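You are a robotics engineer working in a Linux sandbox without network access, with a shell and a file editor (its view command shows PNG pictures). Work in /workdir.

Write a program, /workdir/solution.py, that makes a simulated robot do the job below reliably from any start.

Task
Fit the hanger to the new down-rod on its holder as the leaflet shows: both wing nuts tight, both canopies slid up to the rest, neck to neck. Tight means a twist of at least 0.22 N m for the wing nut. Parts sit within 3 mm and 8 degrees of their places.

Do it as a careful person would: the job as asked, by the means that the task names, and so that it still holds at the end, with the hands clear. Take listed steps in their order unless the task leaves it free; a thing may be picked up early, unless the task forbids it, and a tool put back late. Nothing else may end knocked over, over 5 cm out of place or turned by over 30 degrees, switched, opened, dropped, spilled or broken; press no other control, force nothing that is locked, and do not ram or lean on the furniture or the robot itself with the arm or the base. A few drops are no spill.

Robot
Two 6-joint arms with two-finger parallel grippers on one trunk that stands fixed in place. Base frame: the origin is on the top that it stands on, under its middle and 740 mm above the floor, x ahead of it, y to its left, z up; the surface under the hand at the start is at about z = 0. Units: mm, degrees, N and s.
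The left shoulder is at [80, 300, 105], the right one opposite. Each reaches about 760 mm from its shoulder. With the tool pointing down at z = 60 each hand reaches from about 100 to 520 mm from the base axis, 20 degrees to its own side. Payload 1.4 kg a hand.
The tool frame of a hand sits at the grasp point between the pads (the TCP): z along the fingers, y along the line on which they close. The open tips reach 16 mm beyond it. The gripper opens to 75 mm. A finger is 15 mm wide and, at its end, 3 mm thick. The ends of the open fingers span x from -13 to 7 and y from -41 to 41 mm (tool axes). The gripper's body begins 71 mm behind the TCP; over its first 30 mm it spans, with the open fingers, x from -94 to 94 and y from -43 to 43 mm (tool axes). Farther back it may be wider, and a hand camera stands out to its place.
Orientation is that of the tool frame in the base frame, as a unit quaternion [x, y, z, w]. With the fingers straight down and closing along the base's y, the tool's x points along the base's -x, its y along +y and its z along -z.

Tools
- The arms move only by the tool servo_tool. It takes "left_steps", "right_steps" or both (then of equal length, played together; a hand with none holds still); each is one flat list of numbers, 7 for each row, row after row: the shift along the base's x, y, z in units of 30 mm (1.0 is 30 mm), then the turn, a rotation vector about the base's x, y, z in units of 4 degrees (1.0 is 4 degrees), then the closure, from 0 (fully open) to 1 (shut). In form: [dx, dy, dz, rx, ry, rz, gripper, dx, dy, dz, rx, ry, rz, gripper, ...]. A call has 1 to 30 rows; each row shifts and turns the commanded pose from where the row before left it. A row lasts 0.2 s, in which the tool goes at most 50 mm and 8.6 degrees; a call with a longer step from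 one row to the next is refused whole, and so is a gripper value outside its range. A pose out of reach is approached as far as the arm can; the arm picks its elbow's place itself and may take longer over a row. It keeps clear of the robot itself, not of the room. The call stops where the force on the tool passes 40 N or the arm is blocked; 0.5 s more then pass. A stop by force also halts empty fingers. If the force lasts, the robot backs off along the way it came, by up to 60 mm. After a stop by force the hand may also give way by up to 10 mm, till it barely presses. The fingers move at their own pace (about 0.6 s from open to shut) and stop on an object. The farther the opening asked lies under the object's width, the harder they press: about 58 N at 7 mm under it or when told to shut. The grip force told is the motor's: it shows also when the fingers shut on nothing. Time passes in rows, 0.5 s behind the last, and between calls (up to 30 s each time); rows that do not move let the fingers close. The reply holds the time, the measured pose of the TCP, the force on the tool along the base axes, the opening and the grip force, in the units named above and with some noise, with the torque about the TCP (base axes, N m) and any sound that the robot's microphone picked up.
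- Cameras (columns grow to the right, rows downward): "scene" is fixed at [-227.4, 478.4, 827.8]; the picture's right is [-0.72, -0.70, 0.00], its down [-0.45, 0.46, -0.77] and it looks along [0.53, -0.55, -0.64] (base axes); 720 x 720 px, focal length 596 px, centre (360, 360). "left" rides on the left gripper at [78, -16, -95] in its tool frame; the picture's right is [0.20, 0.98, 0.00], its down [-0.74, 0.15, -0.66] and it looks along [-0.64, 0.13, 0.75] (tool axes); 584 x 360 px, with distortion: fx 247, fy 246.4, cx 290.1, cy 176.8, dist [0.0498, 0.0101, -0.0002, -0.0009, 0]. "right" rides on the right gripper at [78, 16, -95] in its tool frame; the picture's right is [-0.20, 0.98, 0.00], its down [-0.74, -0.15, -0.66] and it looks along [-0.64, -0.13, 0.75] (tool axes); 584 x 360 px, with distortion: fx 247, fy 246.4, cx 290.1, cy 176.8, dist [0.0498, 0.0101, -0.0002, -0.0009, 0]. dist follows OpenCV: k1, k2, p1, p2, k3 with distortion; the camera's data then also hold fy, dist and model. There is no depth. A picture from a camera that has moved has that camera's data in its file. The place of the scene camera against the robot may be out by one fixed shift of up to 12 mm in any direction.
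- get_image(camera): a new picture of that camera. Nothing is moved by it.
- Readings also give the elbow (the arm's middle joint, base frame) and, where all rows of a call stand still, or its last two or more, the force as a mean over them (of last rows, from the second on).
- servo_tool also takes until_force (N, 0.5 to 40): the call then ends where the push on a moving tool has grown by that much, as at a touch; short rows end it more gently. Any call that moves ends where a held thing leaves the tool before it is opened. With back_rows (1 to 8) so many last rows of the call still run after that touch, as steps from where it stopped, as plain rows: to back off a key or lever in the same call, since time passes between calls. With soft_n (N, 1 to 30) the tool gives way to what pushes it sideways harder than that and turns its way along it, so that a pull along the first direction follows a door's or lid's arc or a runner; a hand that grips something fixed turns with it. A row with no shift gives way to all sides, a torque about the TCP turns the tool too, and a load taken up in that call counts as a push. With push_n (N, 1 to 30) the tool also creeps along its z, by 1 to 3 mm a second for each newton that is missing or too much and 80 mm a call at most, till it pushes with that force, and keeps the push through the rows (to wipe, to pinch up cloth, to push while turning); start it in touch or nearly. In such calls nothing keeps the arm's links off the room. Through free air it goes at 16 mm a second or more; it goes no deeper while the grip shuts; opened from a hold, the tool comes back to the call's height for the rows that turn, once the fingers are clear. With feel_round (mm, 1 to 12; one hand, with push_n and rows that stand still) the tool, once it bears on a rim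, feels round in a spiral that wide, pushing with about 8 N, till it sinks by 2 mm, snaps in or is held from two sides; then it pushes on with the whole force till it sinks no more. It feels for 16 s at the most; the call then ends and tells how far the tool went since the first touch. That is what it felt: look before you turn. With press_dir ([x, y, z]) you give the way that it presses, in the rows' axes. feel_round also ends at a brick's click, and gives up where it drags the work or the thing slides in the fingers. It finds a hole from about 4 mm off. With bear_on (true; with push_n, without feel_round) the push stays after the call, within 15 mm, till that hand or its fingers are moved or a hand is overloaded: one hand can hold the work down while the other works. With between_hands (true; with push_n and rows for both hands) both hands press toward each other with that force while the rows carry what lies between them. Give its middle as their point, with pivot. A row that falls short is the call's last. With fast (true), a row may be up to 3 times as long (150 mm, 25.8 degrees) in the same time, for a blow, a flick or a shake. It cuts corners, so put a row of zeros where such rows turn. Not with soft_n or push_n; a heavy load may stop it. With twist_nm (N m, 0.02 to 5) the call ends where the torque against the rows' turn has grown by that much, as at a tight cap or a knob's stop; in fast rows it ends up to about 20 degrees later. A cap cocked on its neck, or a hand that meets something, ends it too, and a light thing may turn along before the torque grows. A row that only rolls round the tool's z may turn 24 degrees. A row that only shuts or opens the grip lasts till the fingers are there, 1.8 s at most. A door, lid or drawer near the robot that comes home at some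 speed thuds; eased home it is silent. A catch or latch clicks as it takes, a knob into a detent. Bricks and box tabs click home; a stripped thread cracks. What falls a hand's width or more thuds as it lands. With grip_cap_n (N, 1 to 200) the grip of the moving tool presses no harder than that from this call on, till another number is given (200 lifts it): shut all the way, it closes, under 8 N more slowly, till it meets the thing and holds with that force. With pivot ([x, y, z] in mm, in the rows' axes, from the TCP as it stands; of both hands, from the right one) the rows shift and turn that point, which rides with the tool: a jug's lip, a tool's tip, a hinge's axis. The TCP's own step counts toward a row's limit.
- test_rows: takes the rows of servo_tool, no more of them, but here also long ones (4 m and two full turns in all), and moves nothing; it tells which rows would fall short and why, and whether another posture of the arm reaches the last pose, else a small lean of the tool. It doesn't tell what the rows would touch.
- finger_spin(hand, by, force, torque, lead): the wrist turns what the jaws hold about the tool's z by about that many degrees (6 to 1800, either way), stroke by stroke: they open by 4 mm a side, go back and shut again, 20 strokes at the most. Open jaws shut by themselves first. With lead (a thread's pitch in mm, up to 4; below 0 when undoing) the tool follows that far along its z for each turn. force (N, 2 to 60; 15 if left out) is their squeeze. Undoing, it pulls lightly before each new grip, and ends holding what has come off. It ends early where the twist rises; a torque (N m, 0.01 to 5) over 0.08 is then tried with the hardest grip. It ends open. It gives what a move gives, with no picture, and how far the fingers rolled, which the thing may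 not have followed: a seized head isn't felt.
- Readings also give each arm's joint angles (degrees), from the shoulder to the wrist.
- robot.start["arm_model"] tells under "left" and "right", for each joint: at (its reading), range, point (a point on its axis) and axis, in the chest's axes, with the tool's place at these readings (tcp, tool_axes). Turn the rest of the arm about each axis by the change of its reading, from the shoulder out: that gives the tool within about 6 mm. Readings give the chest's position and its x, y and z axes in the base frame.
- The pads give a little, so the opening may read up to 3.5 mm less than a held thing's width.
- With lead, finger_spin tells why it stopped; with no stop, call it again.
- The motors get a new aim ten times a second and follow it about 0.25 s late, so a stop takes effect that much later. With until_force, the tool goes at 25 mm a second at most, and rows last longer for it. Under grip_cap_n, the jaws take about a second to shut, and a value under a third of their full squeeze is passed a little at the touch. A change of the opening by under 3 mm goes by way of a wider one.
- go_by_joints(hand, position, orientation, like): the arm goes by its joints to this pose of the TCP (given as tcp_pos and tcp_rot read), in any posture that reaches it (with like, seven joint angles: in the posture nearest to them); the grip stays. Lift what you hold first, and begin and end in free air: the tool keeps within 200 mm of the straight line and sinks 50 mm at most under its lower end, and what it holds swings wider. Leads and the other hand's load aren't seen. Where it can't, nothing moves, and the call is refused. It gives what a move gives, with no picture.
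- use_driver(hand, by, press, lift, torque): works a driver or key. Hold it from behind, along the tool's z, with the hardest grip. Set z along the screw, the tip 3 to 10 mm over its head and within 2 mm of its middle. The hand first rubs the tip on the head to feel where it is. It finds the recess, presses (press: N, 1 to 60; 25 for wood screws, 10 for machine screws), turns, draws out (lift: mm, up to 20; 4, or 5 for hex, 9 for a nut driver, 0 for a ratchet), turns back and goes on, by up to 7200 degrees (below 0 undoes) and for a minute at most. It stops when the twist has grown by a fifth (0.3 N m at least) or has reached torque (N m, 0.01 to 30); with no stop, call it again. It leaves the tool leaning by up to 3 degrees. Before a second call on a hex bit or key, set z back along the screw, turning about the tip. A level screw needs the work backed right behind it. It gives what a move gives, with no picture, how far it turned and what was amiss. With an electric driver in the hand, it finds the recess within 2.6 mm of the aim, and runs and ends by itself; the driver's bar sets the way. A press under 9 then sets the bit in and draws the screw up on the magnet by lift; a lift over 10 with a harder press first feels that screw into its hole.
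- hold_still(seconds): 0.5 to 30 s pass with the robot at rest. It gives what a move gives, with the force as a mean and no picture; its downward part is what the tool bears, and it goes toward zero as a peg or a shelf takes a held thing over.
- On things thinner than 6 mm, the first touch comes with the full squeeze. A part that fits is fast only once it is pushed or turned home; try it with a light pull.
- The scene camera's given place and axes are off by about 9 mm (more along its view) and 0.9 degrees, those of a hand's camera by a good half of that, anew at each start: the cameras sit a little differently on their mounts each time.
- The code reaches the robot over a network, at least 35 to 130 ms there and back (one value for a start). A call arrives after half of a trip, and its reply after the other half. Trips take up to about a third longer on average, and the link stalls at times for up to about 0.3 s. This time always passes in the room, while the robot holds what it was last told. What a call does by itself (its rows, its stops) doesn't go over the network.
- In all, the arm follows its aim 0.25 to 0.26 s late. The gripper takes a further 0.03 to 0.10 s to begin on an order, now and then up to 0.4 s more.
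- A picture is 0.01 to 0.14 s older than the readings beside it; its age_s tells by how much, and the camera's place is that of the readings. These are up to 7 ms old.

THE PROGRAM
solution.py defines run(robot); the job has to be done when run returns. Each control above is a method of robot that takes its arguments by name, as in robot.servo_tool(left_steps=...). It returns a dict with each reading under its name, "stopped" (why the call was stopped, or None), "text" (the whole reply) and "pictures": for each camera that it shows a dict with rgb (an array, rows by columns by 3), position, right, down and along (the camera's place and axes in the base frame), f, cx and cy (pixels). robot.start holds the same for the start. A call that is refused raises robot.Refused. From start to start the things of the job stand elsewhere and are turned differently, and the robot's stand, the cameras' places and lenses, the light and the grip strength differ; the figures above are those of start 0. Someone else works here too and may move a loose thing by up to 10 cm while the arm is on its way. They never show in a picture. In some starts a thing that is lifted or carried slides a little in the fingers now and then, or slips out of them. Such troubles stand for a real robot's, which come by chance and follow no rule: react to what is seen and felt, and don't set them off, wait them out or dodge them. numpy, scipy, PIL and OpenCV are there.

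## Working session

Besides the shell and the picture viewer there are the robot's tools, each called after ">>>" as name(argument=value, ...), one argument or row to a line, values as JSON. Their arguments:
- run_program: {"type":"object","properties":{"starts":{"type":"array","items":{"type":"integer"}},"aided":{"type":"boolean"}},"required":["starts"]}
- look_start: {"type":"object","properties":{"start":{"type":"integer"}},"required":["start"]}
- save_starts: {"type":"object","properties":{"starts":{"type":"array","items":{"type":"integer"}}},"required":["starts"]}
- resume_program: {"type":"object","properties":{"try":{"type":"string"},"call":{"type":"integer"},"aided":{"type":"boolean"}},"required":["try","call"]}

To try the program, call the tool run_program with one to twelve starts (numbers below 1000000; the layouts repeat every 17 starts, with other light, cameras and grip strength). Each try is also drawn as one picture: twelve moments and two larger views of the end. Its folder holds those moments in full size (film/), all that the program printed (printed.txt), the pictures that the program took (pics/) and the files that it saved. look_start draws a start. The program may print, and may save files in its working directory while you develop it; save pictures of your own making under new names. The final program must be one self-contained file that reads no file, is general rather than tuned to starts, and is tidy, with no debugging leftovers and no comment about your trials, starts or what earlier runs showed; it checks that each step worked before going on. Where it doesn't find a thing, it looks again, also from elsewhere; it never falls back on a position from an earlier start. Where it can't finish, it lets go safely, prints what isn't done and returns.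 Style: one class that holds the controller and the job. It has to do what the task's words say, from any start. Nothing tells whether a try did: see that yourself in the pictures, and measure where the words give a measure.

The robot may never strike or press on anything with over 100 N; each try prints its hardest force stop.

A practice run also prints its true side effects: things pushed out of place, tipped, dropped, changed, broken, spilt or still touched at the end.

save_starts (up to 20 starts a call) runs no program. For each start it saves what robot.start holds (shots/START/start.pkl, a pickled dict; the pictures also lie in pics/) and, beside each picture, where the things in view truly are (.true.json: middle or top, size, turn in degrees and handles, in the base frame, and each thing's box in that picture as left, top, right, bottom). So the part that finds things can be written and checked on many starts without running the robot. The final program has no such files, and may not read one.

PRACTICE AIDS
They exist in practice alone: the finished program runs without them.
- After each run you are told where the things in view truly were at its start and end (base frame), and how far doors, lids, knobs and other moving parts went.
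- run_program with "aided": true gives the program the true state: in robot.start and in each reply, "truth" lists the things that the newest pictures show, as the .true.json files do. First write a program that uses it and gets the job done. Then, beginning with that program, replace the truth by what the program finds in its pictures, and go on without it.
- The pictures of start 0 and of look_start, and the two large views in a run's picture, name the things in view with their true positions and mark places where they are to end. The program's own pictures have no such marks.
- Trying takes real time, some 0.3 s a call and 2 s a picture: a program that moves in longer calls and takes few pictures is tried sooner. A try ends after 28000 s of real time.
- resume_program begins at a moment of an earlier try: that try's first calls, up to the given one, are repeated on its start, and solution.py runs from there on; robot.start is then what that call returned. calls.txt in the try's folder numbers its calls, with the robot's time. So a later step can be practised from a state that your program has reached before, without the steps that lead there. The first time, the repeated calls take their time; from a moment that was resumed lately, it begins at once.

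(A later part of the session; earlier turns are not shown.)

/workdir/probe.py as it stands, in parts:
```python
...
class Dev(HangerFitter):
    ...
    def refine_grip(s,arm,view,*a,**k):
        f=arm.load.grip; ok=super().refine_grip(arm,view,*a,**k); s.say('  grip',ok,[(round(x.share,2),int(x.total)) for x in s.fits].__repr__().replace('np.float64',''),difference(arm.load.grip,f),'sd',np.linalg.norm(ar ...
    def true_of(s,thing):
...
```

```bash
cd /workdir; awk '/^#27[4-9] |^#2[89][0-9] |^#3[012][0-9] /' runs/024_start856/log.txt | grep -v "look " | sed 's/sd \[[^]]*\]//; s/np.float64//g' | cut -c1-175 | head -64
```

```text
#274 t584 c149   refine rod True 0.8 172 [ 4.68  0.01  2.05 -1.46 -1.06 -0.41] [-255.35 -539.91   11.37] T(-253 -542 10) E(-2.3 2.1 1.4)
#274 t584 c149 CHECKPOINT the rod rss 346
#274 t584 c149 PLAN rod left 3.94 33.5 False 19.0 [0. 0. 1.] [   0.  -199.2   52.5] 0
#278 t600 c150   refine rod True 0.77 81 [-0.03 -3.7   0.77  0.81  1.65  0.24] [-255.4  -543.55   11.85] T(-253 -542 10) E(-2.4 -1.6 1.9)
#280 t603 c151   refine rod True 0.74 145 [ 0.05 -0.75  0.5  -0.48  1.6  -0.07] [-255.54 -543.93   12.35] T(-253 -542 10) E(-2.5 -1.9 2.4)
#285 t610 c151   grip True [((0.69), 167), ((0.78), 154)] [ 0.42  0.63  1.26 -0.12  1.5  -0.27]  T(-253 -541 37) E(-0.2 -1.2 0.7)
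#287 t615 c153   grip True [((0.62), 163), ((0.55), 157)] [ 0.1  -0.36 -0.16  0.08  0.06  0.12]  T(0 -198 100) E(0.5 0.2 0.4)
#287 t615 c154   refine bolt False 0.0 0 [ 0.07 -0.31  0.2   0.54 -0.47  0.18] [ 0.03  0.16 55.51] T(0 0 56) E(0.0 0.2 -0.5)
#287 t615 c154   refine bolt True 0.79 19 [ 0.04 -0.13  0.04  0.21  0.07  0.01] [  0.17 -64.12  55.54] T(0 -64 56) E(0.2 -0.1 -0.5)
#289 t618 c154   grip True [((0.63), 164)] [ 0.01 -0.02  0.03 -0.    0.03  0.03]  T(-1 -199 88) E(0.4 0.4 0.7)
#290 t621 c154 push 2.5 depth 3.31 off 1.52 [ 0.36 -1.48 -0.  ]
#291 t622 c154 push 5.5 depth 5.0 off 1.61 [ 0.07 -1.6  -0.  ]
#292 t622 c154   grip True [((0.59), 155)] [ 1.86 -1.66  4.66  0.2   3.47  1.32]  T(-1 -199 75) E(-0.5 -1.2 0.8)
#292 t622 c154 try 0 depth 0.64 off 1.01
#294 t625 c155   grip True [((0.61), 154)] [-0.02  0.11 -0.    0.02  0.05 -0.08]  T(-1 -199 86) E(-0.9 -1.2 2.0)
#294 t625 c155   refine bolt False 0.0 0 [ 0.08  0.08 -0.2  -0.34  0.72  0.18] [ 0.03  0.16 55.51] T(0 0 56) E(0.0 0.2 -0.5)
#294 t625 c155   refine bolt True 0.61 59 [ 0.03  0.09  0.04 -0.06  0.13  0.01] [  0.21 -64.07  55.55] T(0 -64 56) E(0.2 -0.1 -0.5)
#296 t627 c155   grip True [((0.59), 155)] [ 0.08 -0.03  0.11  0.05  0.07 -0.02]  T(2 -197 85) E(-1.1 -0.5 2.4)
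#297 t629 c156 push 2.5 depth 3.22 off 0.67 [-0.58 -0.34 -0.  ]
#298 t631 c156 push 5.5 depth 4.03 off 1.45 [-1.08 -0.98 -0.  ]
#299 t631 c156   grip True [((0.09), 142), ((0.55), 151)] [ 5.19  0.58  3.49 -0.33  4.78 -0.42]  T(3 -197 74) E(-0.7 -0.1 1.1)
#299 t631 c156 try 1 depth -1.09 off 2.57
#301 t633 c156   grip True [((0.58), 154)] [ 0.26  0.1   0.17 -0.05  0.14 -0.07]  T(4 -197 88) E(-0.1 0.3 0.5)
#301 t633 c156   refine bolt False 0.0 0 [-0.53 -0.17  0.13  0.13 -0.6   0.17] [ 0.03  0.16 55.51] T(0 0 56) E(0.0 0.2 -0.5)
#301 t633 c157   refine bolt True 0.65 74 [ 0.03 -0.03  0.08  0.13  0.19  0.02] [  0.26 -64.12  55.56] T(0 -64 56) E(0.3 -0.1 -0.4)
#303 t636 c157   grip True [((0.52), 160)] [-1.99 -1.11  0.07  0.25 -0.89  0.88]  T(1 -200 87) E(-0.9 -0.7 2.2)
#304 t638 c157 push 2.5 depth -0.29 off 2.48 [-0.66  1.33 -0.  ]
#306 t640 c157   grip True [((0.6), 154)] [ 2.04  1.07  0.15 -0.18  0.96 -0.9 ]  T(3 -200 98) E(-0.7 -0.4 0.8)
#306 t640 c157   refine bolt False 0.0 0 [ 0.08 -0.1   0.14  0.    0.82  0.18] [ 0.03  0.16 55.51] T(0 0 56) E(0.0 0.2 -0.5)
#306 t640 c158   refine bolt True 0.63 71 [-0.01 -0.16  0.19  0.3   0.02  0.02] [  0.26 -64.25  55.57] T(0 -64 56) E(0.3 -0.3 -0.4)
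#308 t642 c158   grip True [((0.5), 162), ((0.48), 160)] [-1.91 -1.03 -0.    0.21 -0.85  0.84]  T(1 -198 87) E(-1.2 -1.3 2.5)
#309 t644 c158 push 2.5 depth 3.89 off 0.81 [ 0.25  0.36 -0.  ]
#310 t646 c158 push 5.5 depth 4.7 off 0.69 [-0.07  0.3  -0.  ]
#311 t646 c158   grip True [((0.56), 150)] [ 5.    1.    2.88 -0.4   3.93 -0.63]  T(2 -198 78) E(-0.8 0.1 -0.7)
#311 t646 c158 try 3 depth -0.16 off 2.12
#313 t648 c159   grip True [((0.57), 147)] [-0.46 -0.16 -0.47  0.02 -0.22  0.06]  T(2 -198 91) E(-0.8 0.1 0.9)
#313 t648 c159   refine bolt False 0.0 0 [-0.53 -0.12  0.14 -0.01 -0.62  0.17] [ 0.03  0.16 55.51] T(0 0 56) E(0.0 0.2 -0.5)
#313 t648 c159   refine bolt True 0.58 86 [-0.17  0.04  0.14 -0.05  0.01  0.01] [  0.18 -64.24  55.59] T(0 -64 56) E(0.2 -0.2 -0.4)
#315 t650 c159   grip True [((0.56), 148)] [ 0.51  0.23  0.5   0.01  0.28 -0.14]  T(0 -199 88) E(0.1 0.0 0.4)
#316 t653 c159 push 2.5 depth 0.58 off 0.65 [-1.11 -0.89 -0.  ]
#318 t655 c160   grip True [((0.56), 150)] [ 0.3  -0.03  0.2   0.    0.27 -0.01]  T(2 -200 96) E(-0.0 0.6 1.0)
#318 t655 c160   refine bolt False 0.0 0 [-0.54 -0.1   0.15 -0.03 -0.62  0.17] [ 0.03  0.16 55.51] T(0 0 56) E(0.0 0.2 -0.5)
#318 t655 c160   refine bolt True 0.52 91 [-0.14  0.05  0.11 -0.05 -0.03 -0.03] [  0.12 -64.21  55.6 ] T(0 -64 56) E(0.1 -0.2 -0.4)
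#320 t657 c160   grip True [((0.55), 150)] [-0.02  0.02  0.01 -0.01  0.   -0.  ]  T(2 -199 89) E(-0.2 0.0 -0.1)
#321 t659 c160 push 2.5 depth 2.62 off 1.03 [ 0.64 -0.75 -0.  ]
#322 t661 c160 push 5.5 depth 5.42 off 1.57 [-0.58 -0.35 -0.  ]
#323 t661 c161   grip True [((0.1), 168), ((0.59), 150)] [ 6.58 -0.42  6.96  0.77  6.91 -0.15]  T(2 -199 70) E(-0.6 -1.0 0.1)
#323 t661 c161 try 5 depth -0.79 off 2.06
#325 t663 c161   grip True [((0.6), 147)] [ 0.25  0.25  0.23 -0.08  0.13  0.01]  T(3 -199 83) E(-0.3 -1.4 -0.0)
#325 t663 c161   refine bolt False 0.0 0 [ 0.08  0.02  0.13 -0.3   0.76 -0.18] [ 0.03  0.16 55.51] T(0 0 56) E(0.0 0.2 -0.5)
#325 t663 c161   refine bolt True 0.55 110 [ 0.    0.1   0.15 -0.06  0.06 -0.02] [  0.13 -64.17  55.62] T(0 -64 56) E(0.1 -0.2 -0.4)
#325 t663 c162 TROUBLE Trouble the rod lies badly in the fingers
#325 t663 c162 CHECKPOINT the rod rss 346
#327 t665 c162   grip True [((0.6), 150)] [ 0.07 -0.15 -0.03  0.06  0.01  0.01]  T(3 -199 83) E(-0.4 -1.5 0.2)
#328 t668 c162 PLAN aside rod 1.06 False [ -60.   -560.     39.65] [0. 0. 1.]
```

```bash
cd /workdir; sed -n '/# ---- seeing parts closely/,/# ---- fitting/p' src/e_job.py
```

```text
    # ---- seeing parts closely ----

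    def watch(self, thing):
        """Carry this thing's pose along with the arms' errors from now on."""
        self.watched = thing
        self.doubt[WATCHED, :] = self.doubt[:, WATCHED] = 0
        if thing:
            self.doubt[WATCHED, WATCHED] = thing.spread @ thing.spread.T

    def refine(self, arm, thing, view, leeways=(0.0, 2.5), least=0.33):
        """Improve a resting thing's pose from the arm's newest view; False where it is not seen there."""
        if thing is not self.watched:
            self.watch(thing)
        slopes = -self.camera_slopes(arm, thing.frame[:3, 3])
        slopes[:, WATCHED] = np.eye(6)
        around, before, best = self.scenery([thing]), thing.frame, None
        for leeway in leeways:
            doubt = self.doubt.copy()
            doubt[WATCHED, WATCHED] += spread_of(leeway, leeway, 0.3 * leeway, leeway, leeway, 3 * leeway) ** 2
            spread = root_of(slopes @ doubt @ slopes.T + VIEW_NOISE ** 2)
            found = locate([view], thing.kind, thing.frame, spread, around)
            self.last = found  #dev
            if found.support > 6 and found.share > (best[0].share + 0.15 if best else least * thing.kind.contrast):
                best = found, slopes, spread, doubt
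            if found.share > 0.62 * thing.kind.contrast:
                break
        if best:
            self.absorb(*best)
            thing.frame = unspun(thing.kind, thing.frame, before)
            view.camera = self.tool(arm) @ arm.mount
        return best is not None

    def look_at(self, arm, thing):
        """Look at a part that the hand is closing in on; it is missing where it should show and does not."""
        view = self.look(arm)
        if not self.refine(arm, thing, view):
            line = outline(view, thing.kind.mesh, thing.frame, self.scenery([thing]), spacing=2)
            if line and len(line.points) > 15:
                self.misses.append((thing.kind, thing.frame[:3, 3]))
                raise Missing(thing)
        return view

    def refine_grip(self, arm, view):
        """Measure how the load lies in the fingers, which it may have slid between; False where it is not seen."""
        load, kind = arm.load, arm.load.thing.kind
        fingers = finger_mesh(arm.width)
        around = joined(fingers, box(-900, 900, -900, 900, 300, 301, OTHER))
        close = Record(rgb=view.rgb, lens=view.lens, camera=arm.mount, hidden=None, fields={})
        band = np.zeros(view.rgb.shape[:2], np.uint8)
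        band[int(project(close, [[-5, -40, -60], [-5, 40, -60]])[:, 1].min()) - 12:] = 1
        for pixel in outline(close, fingers, np.eye(4), placed(kind.mesh, load.grip), spacing=1).pixels:
            cv2.circle(band, tuple(pixel.round().astype(int).tolist()), 1, 1, -1)
        close.hidden = band
        found = locate([close], kind, load.taken, about_pinch(load.taken, load.doubt), around)
        moved_on = not np.array_equal(load.doubt, GRIP_DOUBT)
        self.fits = [found]  #dev
        for scale in (1, 2.5):
            if found.share < 0.85 * load.share / scale ** 0.5:
                doubt = widened(load.doubt, scale * SLIDE, WOBBLE * (kind is CANOPY))
                slid = locate([close], kind, load.taken, about_pinch(load.taken, doubt), around)
                self.fits.append(slid)  #dev
                if (slid.support > 1.1 * found.support + 4 and slid.share > max(found.share + 0.1, 0.6 * load.share)
                        and is_pinched(kind, slid.frame, load.width)):
                    found, moved_on = slid, True
        if found.share < 0.25 * kind.contrast:
            return False
        load.grip, load.spread = unspun(kind, found.frame, load.grip), found.spread
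        if moved_on and found.share > 0.6 * load.share:
            load.taken, load.doubt = load.grip, GRIP_DOUBT
        load.share = max(found.share, 0.9 * load.share)
        self.carry_along(arm, self.tool(arm))
        return True

    @staticmethod
    def may_hold(arm, width):
        """Whether the opening allows for a thing of this width; the pads give, so a thin one does not show."""
        return width < 4 or max(width - 7, 0.8) < arm.width < width + 3

    def check_load(self, arm):
        """Look at the load and measure how it lies in the fingers."""
        view = self.look(arm)
        if not (self.may_hold(arm, arm.load.width) and self.refine_grip(arm, view)):
            raise Trouble(f"the {arm.load.thing.kind.name} has slipped")
        return view

    def measure_carriers(self, arm, view, way):
        """Find how the bolts stand in their pockets or, for what goes along it, how the rod lies."""
        for thing, play in [(self.rod, ROD_PLAY)] if way is Y else [(bolt, BOLT_PLAY) for bolt in self.bolts if bolt]:
            thing.spread = widened(thing.spread * 0.5, play)
            self.watch(thing)
            self.refine(arm, thing, view, leeways=(0.0,), least=0.4)
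        self.watch(None)

    def check_bolts(self, arm):
        """Look from higher up whether the bolts, which nothing holds yet, still stand in their pockets."""
        tool = self.tool(arm)
        self.hover(arm, shifted(tool, 20 * Z))
        view = self.check_load(arm)
        for bolt in filter(None, self.bolts):
            found = locate([view], BOLT, bolt.frame, widened(BOLT_PLAY, 2 * VIEW_NOISE), self.scenery([bolt]))
            if found.total > 15 and found.share < 0.25:
                raise Missing(bolt)
        self.hover(arm, tool)

    def washer_is_on(self, goal):
        """A washer hardly shows on the strap from above, so look for its rim from the side."""
        for view in islice(self.views_of(goal[:3, 3], 130, 200, slant=52), 3):
            contrast = rim_contrast(view, goal[:3, 3], WASHER.radius)
            self.say("washer rim", contrast, angle_between(goal[:3, 3] - view.camera[:3, 3], -Z))  #dev
            if contrast > 0.07:
                return True
        return False

    # ---- picking up and putting down ----

    def grasp(self, plan):
        """Close in on the plan's part by sight and take hold of it; False where it does not lie as planned."""
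        arm, thing, kind, opening = plan.arm, plan.thing, plan.thing.kind, plan.opening
        self.park(self.other(arm))
        arm.closure = 1 - opening / OPEN
        self.travel(arm, backed(thing.frame @ plan.hold, 40, plan.lead))
        for distance in (min(kind.radius / 3 + 7, 18), 0):
            view = self.look_at(arm, thing)
            if kind is BOLT:
                thing.frame = find_flats([view], thing.frame, self.scenery([thing]))
            tool = thing.frame @ plan.hold
            if not self.can_reach(arm, tool, opening, thing, 3 + thing.replans):
                thing.replans += 1
                return False
            if distance:
                self.hover(arm, backed(tool, distance, plan.lead))
        self.glide(arm, backed(tool, 3, plan.lead))
        self.glide(arm, shifted(tool, -1.3 * Z * (kind is STRAP or kind is WASHER)), speed=2.5, still=1)
        self.shut(arm, min(kind.force, 20) if plan.awkward else kind.force)
        if not self.may_hold(arm, plan.width if not plan.awkward else 0) or arm.width > opening - 2:
            raise Missing(thing)
        grip = inverse(self.tool(arm)) @ thing.frame
        grip[1, 3] = inverse(plan.hold)[1, 3]
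        self.watch(None)
        wobble = 2 if plan.awkward else kind is CANOPY
        arm.load = Record(thing=thing, grip=grip, taken=grip, spread=GRIP_DOUBT, share=0.9 * kind.contrast,
                          doubt=np.hypot(GRIP_DOUBT, wobble * WOBBLE), width=arm.width)
        arm.trimming = 0.35
        return True

    def lift_clear(self, arm, least):
        """Raise the load by this much, and above the bolts' ends if it is around or beside them."""
        corners = apply(self.tool(arm) @ arm.load.grip, arm.load.thing.kind.corners)
        near = np.linalg.norm(corners[:, None, :2] - [[0, 0], [0, -PITCH]], axis=2).min() < 15
        self.back_off(arm, max(least, near * (BOLT_TOP + 15 - corners[:, 2].min())) * Z, speed=6)

    def pick_up(self, plan):
        """Grasp the plan's part and lift it clear; False where a new plan is needed."""
        arm = plan.arm
        self.say("PLAN", plan.thing.kind.name, arm.name, plan.cost, plan.target.entry, plan.awkward, plan.width, plan.lead, plan.goal[:3, 3], plan.target.sweep)  #dev
        if not self.grasp(plan):
            return False
        if plan.awkward:
            self.hover(arm, backed(self.tool(arm), 40, plan.lead), speed=4)
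            self.refine_grip(arm, self.look(arm))
        else:
            self.lift_clear(arm, 25)
            self.check_load(arm)
        return True

    def let_go(self, arm, frame, spread, opening):
        """Open the fingers on a load that rests at this frame, draw back and look whether it does."""
        thing = arm.load.thing
        self.set_jaws(arm, opening)
        thing.frame, thing.spread, arm.load = frame, spread, None
        self.back_off(arm, -40 * self.tool(arm)[:3, 2])
        view = self.look(arm)
        if not self.refine(arm, thing, view):
            raise Missing(thing)
        return view

    def put_down(self, plan):
        arm, thing, goal = plan.arm, plan.thing, plan.goal
        self.travel(arm, shifted(goal, 18 * Z) @ (plan.hold if plan.awkward else inverse(arm.load.grip)))
        self.refine_grip(arm, self.look(arm))
        tool = shifted(goal, -0.7 * Z) @ inverse(arm.load.grip)
        if plan.awkward:
            tool = goal @ plan.hold
            goal = tool @ arm.load.grip
        balls = gripper_balls(arm.name, plan.width + thing.kind.slack)
        tool = shifted(tool, Z * max(0, -1 - (apply(tool, balls[:, :3])[:, 2] - balls[:, 3]).min()))
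        self.glide(arm, tool, speed=3, still=2)
        thing.staged = False
        self.let_go(arm, nearest_rest(thing.kind, goal), spread_of(2, 2, 0.3, 2, 2, 5), arm.width + thing.kind.slack)

    def lay_aside(self, arm):
        """Put the load down wherever there is room for it, lying flat if the hand can."""
        thing, rests = arm.load.thing, arm.load.thing.kind.rests
        self.lift_clear(arm, 5)
        grasp = Record(holds=inverse(arm.load.grip)[None], widths=np.array([arm.width]), openings=np.zeros(1),
                       leads=Z[None], costs=np.zeros(1))
        solids, spots = self.obstacles(arm), self.free_spots(thing)

        def resting(rests, count, lift):
            frames = [pose(spot + lift * Z, turn(Z, yaw)) @ rest
                      for rest in rests for spot in spots[:count] for yaw in range(0, 360, 30)]
            return frames and self.plan(arm, thing, grasp, on_mat(frames), solids)

        def plans():
            yield from (resting([rests[thing.kind is CANOPY]], 4, lift) for lift in (0, 3, 7))
            yield self.rescue_plan(thing, {arm.name: grasp, self.other(arm).name: Record(holds=[])}, {arm.name: solids})
            yield from (resting(rests, 8, lift) for lift in (0, 7, 15, 30))

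        plan = next(filter(None, plans()), None)
        if plan is None:
            raise Trouble(f"there is no room to put the {thing.kind.name} down")
        self.say("PLAN aside", thing.kind.name, plan.cost, plan.awkward, plan.goal[:3, 3], plan.goal[:3, 2])  #dev
        self.put_down(plan)

    def shove(self, plan):
        arm, thing = plan.arm, plan.thing
        self.say("PLAN shove", thing.kind.name, arm.name, plan.cost, plan.way)  #dev
        self.park(self.other(arm))
        arm.closure = 1 - plan.opening / OPEN
        self.travel(arm, shifted(thing.frame @ plan.hold, 35 * Z))
        height = (thing.frame @ plan.hold)[2, 3]
        for above in (12, 0):
            self.look_at(arm, thing)
            tool = thing.frame @ plan.hold
            tool[2, 3] = height
            self.hover(arm, shifted(tool, above * Z), speed=4)
        for shift in (SHOVE * plan.way, (SHOVE - 6) * plan.way, (SHOVE - 6) * plan.way + 40 * Z):
            self.glide(arm, shifted(tool, shift), speed=3 + shift[2] / 8, still=1)
        thing.frame = shifted(thing.frame, SHOVE * plan.way)
        self.lose(thing)

    def move(self, plan):
        """Carry out a plan that only takes a part to a better place."""
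        if plan.target is None:
            self.shove(plan)
        elif self.pick_up(plan):
            if plan.awkward and np.linalg.norm(turn_of(plan.arm.load.grip @ plan.hold)) > 12:
                self.lay_aside(plan.arm)
            else:
                self.put_down(plan)
                plan.thing.staged = not plan.awkward

    def free_hand(self, arm):
        """Bring the hand into free air and empty it."""
        if arm.load:
            self.set_jaws(arm, 0)
            view = self.look(arm)
            thin = arm.load.width < 4
            if self.refine_grip(arm, view) and (thin or arm.width > 0.8) or not thin and arm.width > 1.5:
                arm.load.width = arm.width
                return self.lay_aside(arm)
            self.lose(arm.load.thing)
            arm.load = None
        if clearance(self.root(arm), self.posture(arm), self.balls(arm), self.obstacles(arm))[0] < 12:
            if arm.width > 1:
                self.set_jaws(arm, max(arm.width + 4 * (arm.closure == 1), OPEN * (1 - arm.closure)))
            self.back_off(arm, -30 * self.tool(arm)[:3, 2], speed=6)

    # ---- fitting parts ----
```

```bash
cd /workdir/an; python show.py 024_start856 289 292 321 323 both r=28 s=330 c=4 "at=[0,-64,80]" 2>&1 | tail -2;  python show.py 024_start856 289 292 320 323 both r=28 s=330 c=4 "at=[0,-64,80]"; cd ..; grep -n "^ROD\b" -B1 -A6 src/b_models.py; grep -n "def find_holes" -A22 src/*.py | cut -d- -f3-; grep -n "def unspun" -A16 src/*.py | cut -d- -f3-; grep -n "def nearest_rest" -A12 src/*.py | cut -d- -f3-
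```

```text
         ~~~~^^^^^^^^
FileNotFoundError: [Errno 2] No such file or directory: '/workdir/runs/024_start856/v0321.pk'
305-               spare=pinches_round((-5, 5), 13, (2,)) + 6 * [[0, 0, 0, 0, 0, side, 18.4, 2] for side in (-1, 1)])
306:ROD = kind_of("rod", 0.08, rod_mesh(), [drum(9.5, -150, 150, ALONG_X)], beads(-145 * X, 145 * X, 10.5, 22),
307-              [[x, 0, 0, 0, *direction, 19, 6] for x in (-75, -55, -35, 35, 55, 75) for direction in circle(1, 24)],
308-              2, True, [(0, 0)], spare=[[0, 0, 0, 0, *direction, 19, 6] for direction in circle(1, 24)], fuss=3.2)
309-REEL = kind_of("reel", 0.015, reel_mesh(), [drum(20, -9, 9)], np.c_[ring(circle(12, 8), 0), np.full(8, 11)],
310-               pinches_round((0,), 40, (8,)), 24, True, [(0, 0), (90, 0)], contrast=0.55,
311-               spare=pinches_round((-5, 5), 40, (3,))
312-               + [[*place, 0, 0, 0, side, 17.2, 3] for place in circle(13, 8) for side in (-1, 1)])
src/c_w_finding.py:217:def find_holes(views, frame, around):
    """Fit the rod in close views of its ends: its sides first, then how far along and round them its dark holes lie."""
    sideways = seen_from(frame, spread_of(0.1, 2, 2, 0.1, 1, 1))
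    frame = fit(views, ROD.mesh, frame, sideways, (6, 4, 2), around, drift=1).frame
    trials = np.array([frame @ pose(shift * X, turn(X, roll))
                       for shift in range(-36, 37) for roll in range(-90, 90, 5)])
    patch = np.r_[circle(2.2, 8), circle(6.2, 8)]
    patch, scores = np.c_[patch, np.sqrt(9.35 ** 2 - patch[:, 1] ** 2)], 0
    for view in views:
        red = np.log(cv2.GaussianBlur(view.rgb[..., 0].astype(np.float32), (0, 0), 1) + 10)
        for end, side in lattice((-1, 1), (-1, 1)):
            points = carried(trials, patch * [1, 1, side] + end * ROD_HOLE * X)
            pixels = project(view, points)
            facing = (unit(view.camera[:3, 3] - points[:, 0]) * side * trials[:, :3, 2]).sum(1)
            seen = (in_frame(view.lens, pixels) & (sample(view.hidden, pixels, cv2.INTER_NEAREST) == 0)).all(1)
            inside, rim = np.sort(sample(red, pixels).reshape(-1, 2, 8)).transpose(1, 0, 2)
            scores = scores + seen * np.clip(3 * facing - 1, 0, 1) * np.clip(rim[:, 1] - inside[:, 4], -0.1, 0.7)
    frame = trials[scores.argmax()]
    found = fit(views, ROD.mesh, frame, seen_from(frame, spread_of(1, 1, 1, 4, 0.3, 0.3)), (2, 2), around, drift=1)
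    found.leaning = True
    return found


src/b_models.py:280:def unspun(kind, frame, like):
    """The frame of a round part, turned about its bore to be as near as can be to the other frame."""
    if kind.turns <= 6:
        return frame
    return pose(frame[:3, 3], turn_onto(like[:3, 2], frame[:3, 2]) @ like[:3, :3])


def nearest_rest(kind, frame):
    """How a part that is let go at this frame is likely to come to lie on the mat."""
    rests = np.concatenate([rest @ kind.symmetries for rest in kind.rests])
    rest = rests[(rests[:, 2, :3] @ frame[2, :3]).argmax()]
    return pose((*frame[:2, 3], rest[2, 3]), turn_onto(frame[:3, :3] @ rest[2, :3], Z) @ frame[:3, :3])


ROD_HOLE = 135.2
ALONG_X = pose(rotation=turn(Y, 90))
BOLT = kind_of("bolt", 0.015, bolt_mesh(), [drum(7.5, -21, -16), drum(4, -16, 21)], beads(-14 * Z, 14 * Z, 8, 3),
src/b_models.py:287:def nearest_rest(kind, frame):
    """How a part that is let go at this frame is likely to come to lie on the mat."""
    rests = np.concatenate([rest @ kind.symmetries for rest in kind.rests])
    rest = rests[(rests[:, 2, :3] @ frame[2, :3]).argmax()]
    return pose((*frame[:2, 3], rest[2, 3]), turn_onto(frame[:3, :3] @ rest[2, :3], Z) @ frame[:3, :3])


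ROD_HOLE = 135.2
ALONG_X = pose(rotation=turn(Y, 90))
BOLT = kind_of("bolt", 0.015, bolt_mesh(), [drum(7.5, -21, -16), drum(4, -16, 21)], beads(-14 * Z, 14 * Z, 8, 3),
               pinches_round((2, 10), 7.8, (3.5, 9)), 6, False, [(0, 0), (94.2, 0)],
               spare=pinches_round((-8, 17), 7.8, (3.5,)))
STRAP = kind_of("strap", 0.03, strap_mesh(), [block(-47, 47, -13, 13, -1.5, 1.5)],
```

View /workdir/tmp/a.png

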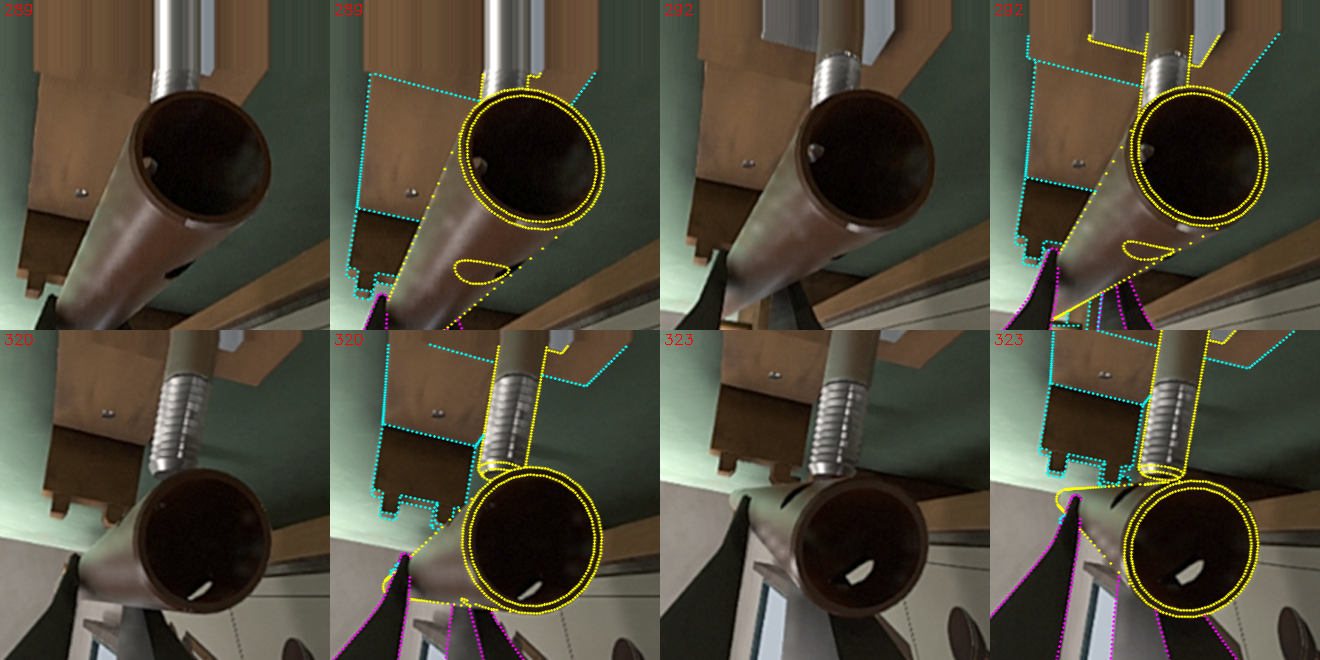

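```bash
cd /workdir; sed -n '/    def park/,/# ---- looking over the bench/p' src/e_job.py
```

```text
    def park(self, arm):
        if np.abs(self.posture(arm) - arm.parked).max() > 5:
            self.travel(arm, tool_at(self.root(arm), arm.parked))

    def glide(self, arm, goal, speed=6.0, still=0):
        """Go straight to a tool pose, by speed millimetres a row."""
        step = difference(goal, self.tool(arm))
        count = int(max(np.linalg.norm(step[:3]), 2 * np.linalg.norm(step[3:])) / speed) + 1
        postures = joints_for(self.root(arm), between(self.tool(arm), goal, count))
        if not self.follow(arm, postures, still):
            raise Trouble("the hand was stopped")
        self.carry_along(arm, self.tool(arm))

    def hover(self, arm, goal, speed=6.0):
        """Go straight to a tool pose in free air and come to rest there."""
        self.glide(arm, goal, speed, still=3)
        self.trim(arm)

    def back_off(self, arm, shift, speed=8.0):
        """Draw the hand away by this shift or, where the arm cannot go that way, as far in an upward one."""
        outward = unit((self.tool(arm) - self.root(arm))[:3, 3] * [1, 1, 0])
        for way in (shift, Z, Z - outward, Z + outward):
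            with suppress(Trouble):
                return self.hover(arm, shifted(self.tool(arm), np.linalg.norm(shift) * unit(way)), speed)
        raise Trouble("the hand cannot draw back")

    def set_jaws(self, arm, opening, still=2, **options):
        arm.closure = float(np.clip(1 - opening / OPEN, 0, 1))
        self.send(arm, [], still, **options)

    def shut(self, arm, force):
        for _ in range(4):
            before = arm.width
            self.set_jaws(arm, 0, still=2, grip_cap_n=force)
            if abs(arm.width - before) < 0.5 or self.reply[arm.name + "_gripper_force"] > 0.5 * min(force, 50):
                break

    # ---- choosing poses and plans ----

    def reach_costs(self, arm, tools):
        """The postures for tool poses, and a cost that grows as they near the joints' limits."""
        joints = joints_for(self.root(arm), tools)
        margin = joint_margin(joints - self.joint_errors(arm, arm.joints))
        return joints, np.where(margin > 3, np.maximum(14 - margin, 0) ** 2 / 40, np.inf)

    def pose_costs(self, arm, stages, opening, solids, spare=4.0):
        """Costs for hands that pass through stages: pairs of tool poses and the gap wanted there."""
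        balls = gripper_balls(arm.name, opening)
        stages = [(*self.reach_costs(arm, tools), gap) for tools, gap in stages]
        costs = np.max([cost for _, cost, _ in stages], 0)
        for joints, _, wanted in stages:
            left = np.flatnonzero(np.isfinite(costs))
            if len(left):
                unique, back = np.unique(joints[left].round(2), axis=0, return_inverse=True)
                gaps = clearance(self.root(arm), unique, balls, solids, spare)[back.ravel()]
                costs[left] += np.where(gaps > 1.2, 3 * np.maximum(1 - gaps / wanted, 0) ** 2, np.inf)
        return costs

    def can_reach(self, arm, tool, opening, thing, give):
        """Whether the hand could still stand at this pose around the thing, if need be higher or nearer by give."""
        nearer = unit((self.root(arm) - tool)[:3, 3] * [1, 1, 0])
        joints = joints_for(self.root(arm), all_shifted([tool] * 3, give * np.array([Z, 0 * Z, 0.7 * nearer])))
        gaps = clearance(self.root(arm), joints, gripper_balls(arm.name, opening), self.obstacles(arm, [thing]))
        return ((gaps > 0.5) & (joint_margin(joints - self.joint_errors(arm, arm.joints)) > 1)).any()

    def lookouts(self, arm, points, near, far, unlike=(), steep=50, slant=0):
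        """Batches of tool poses from which the camera sees one of the points, the handiest first.

        Those that look down at about the slant are preferred; those that look along a direction in unlike come last.
        """
        chance, count = self.chance, 4000
        points = np.atleast_2d(points)[chance.integers(len(np.atleast_2d(points)), size=count)]
        towards = unit(np.c_[chance.uniform(-1, 1, (count, 2)) * np.tan(np.radians(steep)), -np.ones(count)])
        rays = unit(np.c_[chance.uniform(-0.35, 0.35, count), chance.uniform(-0.45, -0.12, count), np.ones(count)])
        frames = []
        for ahead, other in ((towards, chance.normal(size=(count, 3))), (rays, X)):
            aside = unit(np.cross(ahead, other))
            frames.append(np.stack([aside, np.cross(ahead, aside), ahead], -1))
        cameras, ranges = np.tile(np.eye(4), (count, 1, 1)), chance.uniform(near, far, count)
        cameras[:, :3, :3] = frames[0] @ frames[1].transpose(0, 2, 1)
        cameras[:, :3, 3] = points - towards * ranges[:, None]
        tools = cameras @ inverse(arm.mount)
        joints, costs = self.reach_costs(arm, tools)
        costs += self.effort(arm, joints) + (ranges - near) / 40
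        costs += (6 + slant / 3) * np.abs(np.cos(np.radians(slant)) + towards[:, 2])
        for direction in unlike:
            costs += 8 * np.maximum(1 - np.degrees(np.arccos(np.clip(towards @ direction, -1, 1))) / 35, 0)
        order = np.argsort(costs)[:min(np.isfinite(costs).sum(), 600)]
        balls, solids, gap = self.balls(arm), self.obstacles(arm), 18 + self.unsureness(arm)
        for first in range(0, len(order), 50):
            batch = order[first:first + 50]
            sight = points[batch, None] - towards[batch, None] * np.linspace(12, near, 25)[:, None]
            free = gaps_to(BENCH_SOLIDS, sight, np.linspace(1, 10, 25)) > 0
            free &= clearance(self.root(arm), joints[batch], balls, solids) > gap
            if free.any():
                yield tools[batch[free]]

    def effort(self, arm, joints):
        return np.abs((joints - self.posture(arm)) * [1, 1, 1, 0.6, 0.6, 0.4]).max(-1) / 40

    def holds_for(self, arm, thing, frame, solids):
        """The grasps of the thing lying at this frame that the arm can make: holds in its frame, widths and costs."""
        kind = thing.kind
        tools, widths = grasps_of(kind, frame)
        costs, openings = (np.degrees(np.arccos(-tools[:, 2, 2].clip(-1, 1))) / kind.tilt) ** 2, widths + kind.slack
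        for opening in set(openings):
            own = openings == opening
            costs[own] += self.pose_costs(arm, visits(tools[own], 25 * Z), opening, solids)
        grasps = Record(holds=inverse(frame) @ tools, widths=widths, openings=openings,
                        leads=np.tile(Z, (len(tools), 1)), costs=costs)
        grasps = subset(grasps, np.isfinite(costs))
        grasps.costs += blind_costs(kind, frame, backed(frame @ grasps.holds, 25) @ arm.mount, solids)
        return grasps

    def awkward_holds_for(self, arm, thing, solids, wider, spare):
        """The same for the best few grasps in any attitude, with a wider opening and so much room to spare."""
        kind, frame = thing.kind, thing.frame
        grasps = awkward_grasps(kind, frame, self.chance, 40000 if spare > 0 else 150000)
        costs = grasps.costs + self.reach_costs(arm, grasps.tools)[1]
        grasps, costs = subset(grasps, np.isfinite(costs)), costs[np.isfinite(costs)]
        costs[carried(grasps.tools, gripper_balls(arm.name, 30)[::7])[..., 2].min(1) < -2] = np.inf
        grasps = subset(grasps, np.argsort(costs)[:min(np.isfinite(costs).sum(), 2500)])
        grasps.openings = grasps.widths + kind.slack + wider
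        for opening in set(grasps.openings):
            own = grasps.openings == opening
            stages = visits(grasps.tools[own], leads=grasps.leads[own])
            grasps.costs[own] += self.pose_costs(arm, stages, opening, solids, spare)
        grasps.costs += blind_costs(kind, frame, backed(grasps.tools, 25, grasps.leads) @ arm.mount, solids)
        best = (k for k in np.argsort(grasps.costs)[:min(np.isfinite(grasps.costs).sum(), 150)]
                if fits_between(kind, frame, grasps.tools[k], grasps.openings[k], grasps.leads[k], solids))
        grasps.holds = inverse(frame) @ grasps.tools
        return subset(grasps, np.fromiter(islice(best, 16), int))

    def sight_costs(self, arm, marks, tools):
        """How badly marks (poses, marks, 3) are steered from these tool poses: aslant, unseen or on a long lever."""
        cameras = tools @ arm.mount
        sights = marks - cameras[:, None, :3, 3]
        local = (marks - tools[:, None, :3, 3]) @ tools[:, :3, :3]
        seen = in_frame(arm.lens, to_pixels(arm.lens, sights @ cameras[:, :3, :3]), 30)
        seen &= (local[..., 0] > -50) | (np.abs(local[..., 1]) > 40)
        lever = np.maximum(np.linalg.norm(local - 12 * Z, axis=2) - 70, 0)
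        return (6 * (1 + unit(sights)[..., 2]) + 3 * ~seen + lever / 15).mean(1)

    def plan(self, arm, thing, grasps, target, solids):
        """The best of these grasps with which the arm takes the thing to the target, or None."""
        kind, best = thing.kind, None
        symmetries = kind.symmetries if target.any_way_round else kind.symmetries[:1]
        goals = np.concatenate([frame @ symmetries for frame in target.frames])
        for width in set(grasps.widths):
            own = subset(grasps, grasps.widths == width)
            ends = (goals[:, None] @ own.holds).reshape(-1, 4, 4)
            stages = visits(ends, -target.way * (target.entry + target.approach))
            stages += [(turned(np.eye(4), turn(Z, -angle), target.marks[0]) @ stages[0][0], 6)
                       for angle in np.arange(target.sweep, 0, -30)]
            costs = self.pose_costs(arm, stages, width + kind.slack - 2, solids)
            if target.way is Y and width > 20:
                costs += np.where(np.isfinite(self.pose_costs(arm, [(ends, 2)], width, solids)), 0, 8)
            if target.care:
                costs += target.care * self.sight_costs(arm, target.marks[None], ends)
            costs = costs.reshape(len(goals), -1) + own.costs
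            goal, hold = np.unravel_index(costs.argmin(), costs.shape)
            if costs.min() < (best.cost if best else np.inf):
                best = Record(arm=arm, thing=thing, target=target, cost=costs.min(), hold=own.holds[hold], width=width,
                              opening=own.openings[hold], lead=own.leads[hold], goal=goals[goal], aside=np.zeros(3),
                              drift=np.zeros(3), twist=0.0, strokes=0, awkward=False)
        return best

    def best_plan(self, thing, grasps, targets, solids):
        """The best plan of both arms; the later targets are second choices."""
        best = None
        for rank, target in enumerate(targets):
            for hand, arm in self.arms.items():
                if len(grasps[hand].holds) and (best is None or best.cost > 1.5 * rank):
                    plan = self.plan(arm, thing, grasps[hand], target, solids[hand])
                    if plan and (best is None or plan.cost + 1.5 * rank < best.cost):
                        best, plan.cost = plan, plan.cost + 1.5 * rank
        return best

    def free_spots(self, thing):
        """Places on the mat with room around them, the roomiest and handiest first."""
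        spots = lattice(np.arange(-300, -40, 20), np.arange(-620, 380, 20), [20])
        solids = np.r_[self.obstacles(self.arms["left"], [thing], planning=True), WORKROOM]
        room = distances(solids, spots * [1, 1, 0.2]).min(0) - min(thing.kind.radius, 60)
        reach = np.min([np.abs(np.linalg.norm(spots - self.root(arm)[:3, 3], axis=1) - 370)
                        for arm in self.arms.values()], 0)
        merit = np.minimum(room, 60) - reach / 5 - np.linalg.norm(spots - thing.frame[:3, 3], axis=1) / 20
        chosen = []
        for spot in spots[np.argsort(-merit)][:(room > 12).sum()]:
            if room[(spots == spot).all(1)][0] > 12 and all(np.linalg.norm(spot - other) > 70 for other in chosen):
                chosen.append(spot)
        return np.array(chosen) * [1, 1, 0]

    def staging_plan(self, thing, grasps, targets, solids, limit):
        """A plan to lay the thing down where it can be taken anew for the targets, at a cost under the limit."""
        kind, best, found = thing.kind, None, 0
        rest = kind.rests[kind is CANOPY]
        for spot in self.free_spots(thing)[:6]:
            for yaw in range(0, 1 if kind.turns > 2 and kind is not CANOPY else 360, 30):
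                frame = pose(spot, turn(Z, yaw)) @ rest
                if distances(solids["left"], apply(frame, kind.corners[::5])).min() < 8:
                    continue
                anew = {hand: self.holds_for(arm, thing, frame, solids[hand]) for hand, arm in self.arms.items()}
                second = self.best_plan(thing, anew, targets, solids)
                if second and second.cost < limit:
                    first = self.best_plan(thing, grasps, [on_mat([frame])], solids)
                    if first and max(first.cost, second.cost) < limit:
                        found += 1
                        first.cost += second.cost
                        best = first if best is None or first.cost < best.cost else best
            if found > 2 or best and best.cost < 6:
                break
        return best

    def rescue_plan(self, thing, grasps, solids):
        """A plan to bring the thing to a roomy spot, turned towards lying flat as far as the hand can."""
        kind, axes, best = thing.kind, thing.frame[:3, :3], None
        up = np.sign(axes[2, 2]) * Z if kind.flips else Z
        righting = turn_of(turn_onto(axes[:, 2], up)) * all(kind is not other for other in (CANOPY, ROD, BOLT))
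        spots = self.free_spots(thing)[:3]
        for left in np.arange(0, np.linalg.norm(righting) + 5, 10) if len(spots) else ():
            leaning = turn(righting, 1 - left / max(np.linalg.norm(righting), 1)) @ axes
            rest = pose((0, 0, 1.5 - (kind.corners @ leaning[2]).min()), leaning)
            frames = [pose(spot, turn(Z, yaw)) @ rest for spot in spots for yaw in range(0, 360, 20)]
            plan = self.best_plan(thing, grasps, [on_mat(frames, False)], solids)
            if plan and (best is None or plan.cost + left / 5 < best.cost):
                best, plan.cost, plan.awkward = plan, plan.cost + left / 5, True
        return best

    def shove_plan(self, thing, solids):
        """A plan to push the thing a short way over the mat, to where it lies flat and can be grasped."""
        kind, plans, downhill = thing.kind, [], thing.frame[:3, 2] * thing.frame[2, 2]
        for way in ring(circle(1, 12), 0) @ turn(Z, heading(thing.frame[:3, 0])).T:
            shifts = np.linspace(0, SHOVE + 5, 6)[:, None] * way
            if not slides_freely(apply(thing.frame, kind.surface), shifts, solids["left"]):
                continue
            goal = nearest_rest(kind, shifted(thing.frame, SHOVE * way))
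            cost = min(np.min(self.holds_for(arm, thing, goal, solids[hand]).costs, initial=np.inf)
                       for hand, arm in self.arms.items()) - 4 * way @ downhill
            for opening in np.array([0.7, 0.4, 0.2]) * min(kind.radius, 46) if np.isfinite(cost) else ():
                tools = shoving_poses(kind, thing.frame, way, opening)
                stages = [(all_shifted(tools, along * way), 4) for along in (0, SHOVE / 2, SHOVE)]
                stages += [(all_shifted(tools, along * way + 35 * Z), 15) for along in (0, SHOVE)]
                for hand, arm in self.arms.items() if len(tools) else ():
                    costs = self.pose_costs(arm, stages, opening, solids[hand])
                    costs += 6 * (1 + tools[:, 2, 2]) - opening / 30
                    plans.append(Record(arm=arm, thing=thing, target=None, cost=cost + costs.min(), opening=opening,
                                        way=way, hold=inverse(thing.frame) @ tools[costs.argmin()]))
        return cheapest(plan for plan in plans if np.isfinite(plan.cost))

    def options(self, things):
        for thing in things:
            solids = {hand: self.obstacles(arm, [thing], planning=True) for hand, arm in self.arms.items()}
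            grasps = {hand: self.holds_for(arm, thing, thing.frame, solids[hand]) for hand, arm in self.arms.items()}
            yield thing, grasps, solids

    def choose(self, things, targets, straight=True):
        """Which of the things to take and how: straight to a target if that is easy, else to a better place."""
        options = list(self.options(things))
        plans = [self.best_plan(thing, grasps, targets, solids) for thing, grasps, solids in options if straight]
        direct = cheapest(plans)
        if direct and (direct.cost < direct.thing.kind.fuss or direct.thing.staged):
            return direct
        options.sort(key=lambda option: min(np.min(own.costs, initial=99) for own in option[1].values()))
        for thing, grasps, solids in options:
            if any(len(own.holds) for own in grasps.values()):
                staging = self.staging_plan(thing, grasps, targets, solids, direct.cost - 1 if direct else np.inf)
                if staging:
                    return staging
        return direct or next(filter(None, self.last_resorts(options)), None)

    def last_resorts(self, options):
        """Plans for things that no plain grasp reaches, from the surest on."""
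        for wider, spare in ((0, 4), (10, 4), (0, -1), (10, -1)):
            for thing, _, solids in options:
                grasps = {hand: self.awkward_holds_for(arm, thing, solids[hand], wider, spare)
                          for hand, arm in self.arms.items()}
                yield any(len(own.holds) for own in grasps.values()) and self.rescue_plan(thing, grasps, solids)
                if wider and spare > 0:
                    yield self.shove_plan(thing, solids)

    def is_in_the_way(self, thing, kind):
        """Whether a loose part must be moved before one of this kind is fitted: for room, or to stay within reach."""
        place = thing.frame[None, :3, 3]
        if is_on_holder(thing):
            return thing.kind is not kind
        if thing.kind is CANOPY and (kind is ROD or kind is CANOPY and not self.fitted[-2]):
            return distances(ROD_ROOM, place).min() < 42
        rod = moved(ROD.solids, STEPS[4].targets[0].frames[0])
        return kind is ROD and thing.kind is not ROD and distances(rod, place).min() < 90 and not any(
            (self.holds_for(arm, thing, thing.frame, np.r_[self.obstacles(arm, [thing], True), rod]).costs < 6).any()
            for arm in self.arms.values())

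    # ---- looking over the bench ----
```

```bash
cd /workdir; awk '/^#19[5-9] |^#2[0-8][0-9] /' runs/024_start866/log.txt | grep -v "look \|refine bolt" | sed 's/sd \[[^]]*\]//; s/np.float64//g' | cut -c1-150 | head -50; cat tmp/t64a.txt tmp/t64b.txt | wc -l
```

```text
#195 t420 c91   refine bush True 0.73 51 [ 0.34 -0.31  0.03  0.34  0.08 -0.01] [ 0.24 -0.35 52.31] T(0 0 53) E(0.2 -0.4 -0.7)
#195 t420 c91 seated? 0.01 0.31 0.35
#195 t420 c91 CHECKPOINT the rod rss 326
#195 t420 c96 PLAN rod right 0.79 0.0 False 19.0 [0. 0. 1.] [-280.   -240.      9.65] 0
#200 t442 c97   refine rod True 0.95 169 [-2.3   1.55 -1.29  0.44  0.    0.15] [-288.39 -372.86    9.54] T(-285 -375 11) E(-3.4 2.1 -1.5)
#202 t445 c97   refine rod True 0.98 176 [-1.94  0.84 -0.14  2.43 -1.44 -0.09] [-290.25 -372.17    9.41] T(-285 -375 11) E(-5.2 2.8 -1.6)
#207 t451 c97   grip True [((1.0), 113)] [-0.13 -0.31 -1.41  0.09 -0.01  0.04]  T(-284 -375 36) E(-5.8 2.6 0.5)
#209 t457 c98   grip True [((0.83), 119), ((0.85), 10)] [ 0.05  0.    0.53 -0.09 -0.27  0.06]  T(-282 -244 30) E(1.3 4.0 -0.6)
#213 t464 c98   refine rod True 0.92 129 [-4.62  2.19 -0.28 -0.94 -0.37 -0.04] [-284.48 -237.86    9.53] T(-285 -241 9) E(0.5 3.1 0.5)
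#213 t464 c98 CHECKPOINT the rod rss 326
#213 t464 c99 PLAN rod left 1.7 33.5 False 19.0 [0. 0. 1.] [   0.  -199.2   52.5] 0
#217 t478 c102   refine rod True 0.67 87 [-0.95 -3.27  0.22  0.71 -0.42  0.21] [-285.76 -240.8     9.58] T(-285 -241 9) E(-0.8 0.2 0.6)
#219 t483 c105   refine rod True 0.67 103 [-0.02 -0.04  0.11 -0.06  0.01  0.02] [-285.75 -240.78    9.62] T(-285 -241 9) E(-0.8 0.2 0.6)
#224 t492 c105   grip True [((0.71), 93), ((0.72), 93)] [-0.53  0.13 -0.43  0.02 -0.6  -0.13]  T(-284 -241 35) E(-1.2 0.0 1.5)
#226 t496 c106   grip True [((0.63), 92), ((0.63), 90)] [ 0.05  0.09 -0.32 -0.03 -0.05 -0.04]  T(1 -195 105) E(-0.4 -1.3 0.9)
#228 t499 c107   grip True [((0.69), 90)] [-0.   -0.11  0.11  0.05  0.05  0.05]  T(-2 -198 88) E(0.2 -1.0 1.2)
#229 t501 c107 push 2.5 depth 1.86 off 1.33 [ 1.33  0.01 -0.  ]
#230 t503 c107 push 5.5 depth 4.61 off 1.33 [ 1.33 -0.07 -0.  ]
#231 t503 c107   grip True [((0.64), 92)] [-0.   -0.02  0.06  0.04  0.    0.02]  T(-1 -199 80) E(-0.5 -0.1 0.3)
#231 t503 c107 try 0 depth 4.84 off 1.39
#232 t505 c107 down 10.5 8.24 1.37
#233 t506 c107 down 15.5 14.3 1.7
#234 t508 c107 down 20.5 18.24 1.31
#235 t509 c107 down 25.5 19.78 1.3
#237 t510 c107   grip True [((0.59), 82)] [ 1.92 -0.53  9.65 -0.04  7.83  0.45]  T(-1 -198 57) E(-0.9 -1.9 1.9)
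#238 t513 c108 down 22.28 17.52 1.52
#240 t515 c108   grip True [((0.25), 86), ((0.62), 84)] [ 5.49  0.66 10.26 -0.02  9.01 -0.52]  T(-1 -195 59) E(0.2 -2.1 -0.3)
#241 t518 c108 down 20.02 16.83 1.87
#243 t519 c108   grip True [((0.3), 93), ((0.69), 110)] [ 7.91  0.    9.11 -0.5   9.33  0.17]  T(-2 -196 59) E(-0.1 -0.3 0.4)
#244 t522 c109 down 19.33 15.46 2.19
#246 t524 c109   grip True [((0.43), 86), ((0.48), 95)] [ 5.66 -0.27  7.2   0.09  7.36  0.19]  T(-2 -196 58) E(0.2 -2.3 5.0)
#247 t526 c109 down 17.96 12.76 2.37
#249 t528 c109   grip True [((0.3), 125), ((0.57), 94)] [14.62  1.55 11.    0.95 10.02 -2.17]  T(-3 -196 61) E(1.7 -0.2 -3.5)
#250 t531 c109 down 15.26 13.02 2.77
#251 t532 c109 down 20.26 16.2 2.26
#253 t534 c110   grip True [((0.29), 109), ((0.49), 113)] [ 9.06  1.06  4.21 -0.15  8.51 -1.02]  T(-2 -196 59) E(2.6 -1.3 2.4)
#254 t537 c110 down 18.7 8.69 3.32
#256 t538 c111   grip True [((0.47), 117)] [ 5.56 -0.57  2.57  0.58  3.92  0.06]  T(1 -194 68) E(1.7 -2.1 2.7)
#257 t541 c111 down 11.19 -0.57 3.62
#259 t542 c111   grip True [((0.45), 121)] [-0.24  0.13 -0.19 -0.13 -0.14  0.11]  T(2 -192 82) E(1.1 -2.7 3.1)
#260 t545 c111 down 1.93 -0.78 5.05
#262 t546 c112   grip True [((0.45), 119)] [ 0.08 -0.07 -0.03  0.06  0.05 -0.05]  T(1 -193 79) E(1.9 -1.5 3.4)
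#263 t548 c112 down 1.72 -1.87 4.4
#265 t550 c112   grip True [((0.4), 116)] [-0.51  0.37  0.03 -0.35 -0.19 -0.07]  T(1 -193 81) E(2.0 -1.5 3.8)
#266 t552 c112 down 0.63 -0.88 4.69
#268 t554 c113   grip True [((0.4), 120)] [ 0.06 -0.15 -0.08  0.08  0.01  0.05]  T(0 -193 78) E(2.4 -1.7 4.1)
#269 t556 c113 down 1.62 -1.58 4.81
#271 t557 c113   grip True [((0.41), 117)] [ 0.16  0.05  0.08 -0.02  0.13  0.03]  T(1 -193 81) E(2.1 -1.1 3.9)
#272 t559 c114 down 0.92 -1.53 5.24
#274 t561 c114   grip True [((0.46), 118)] [ 0.5  -0.34  0.06  0.28  0.23  0.1 ]  T(1 -193 80) E(1.9 -1.1 3.5)
60
```

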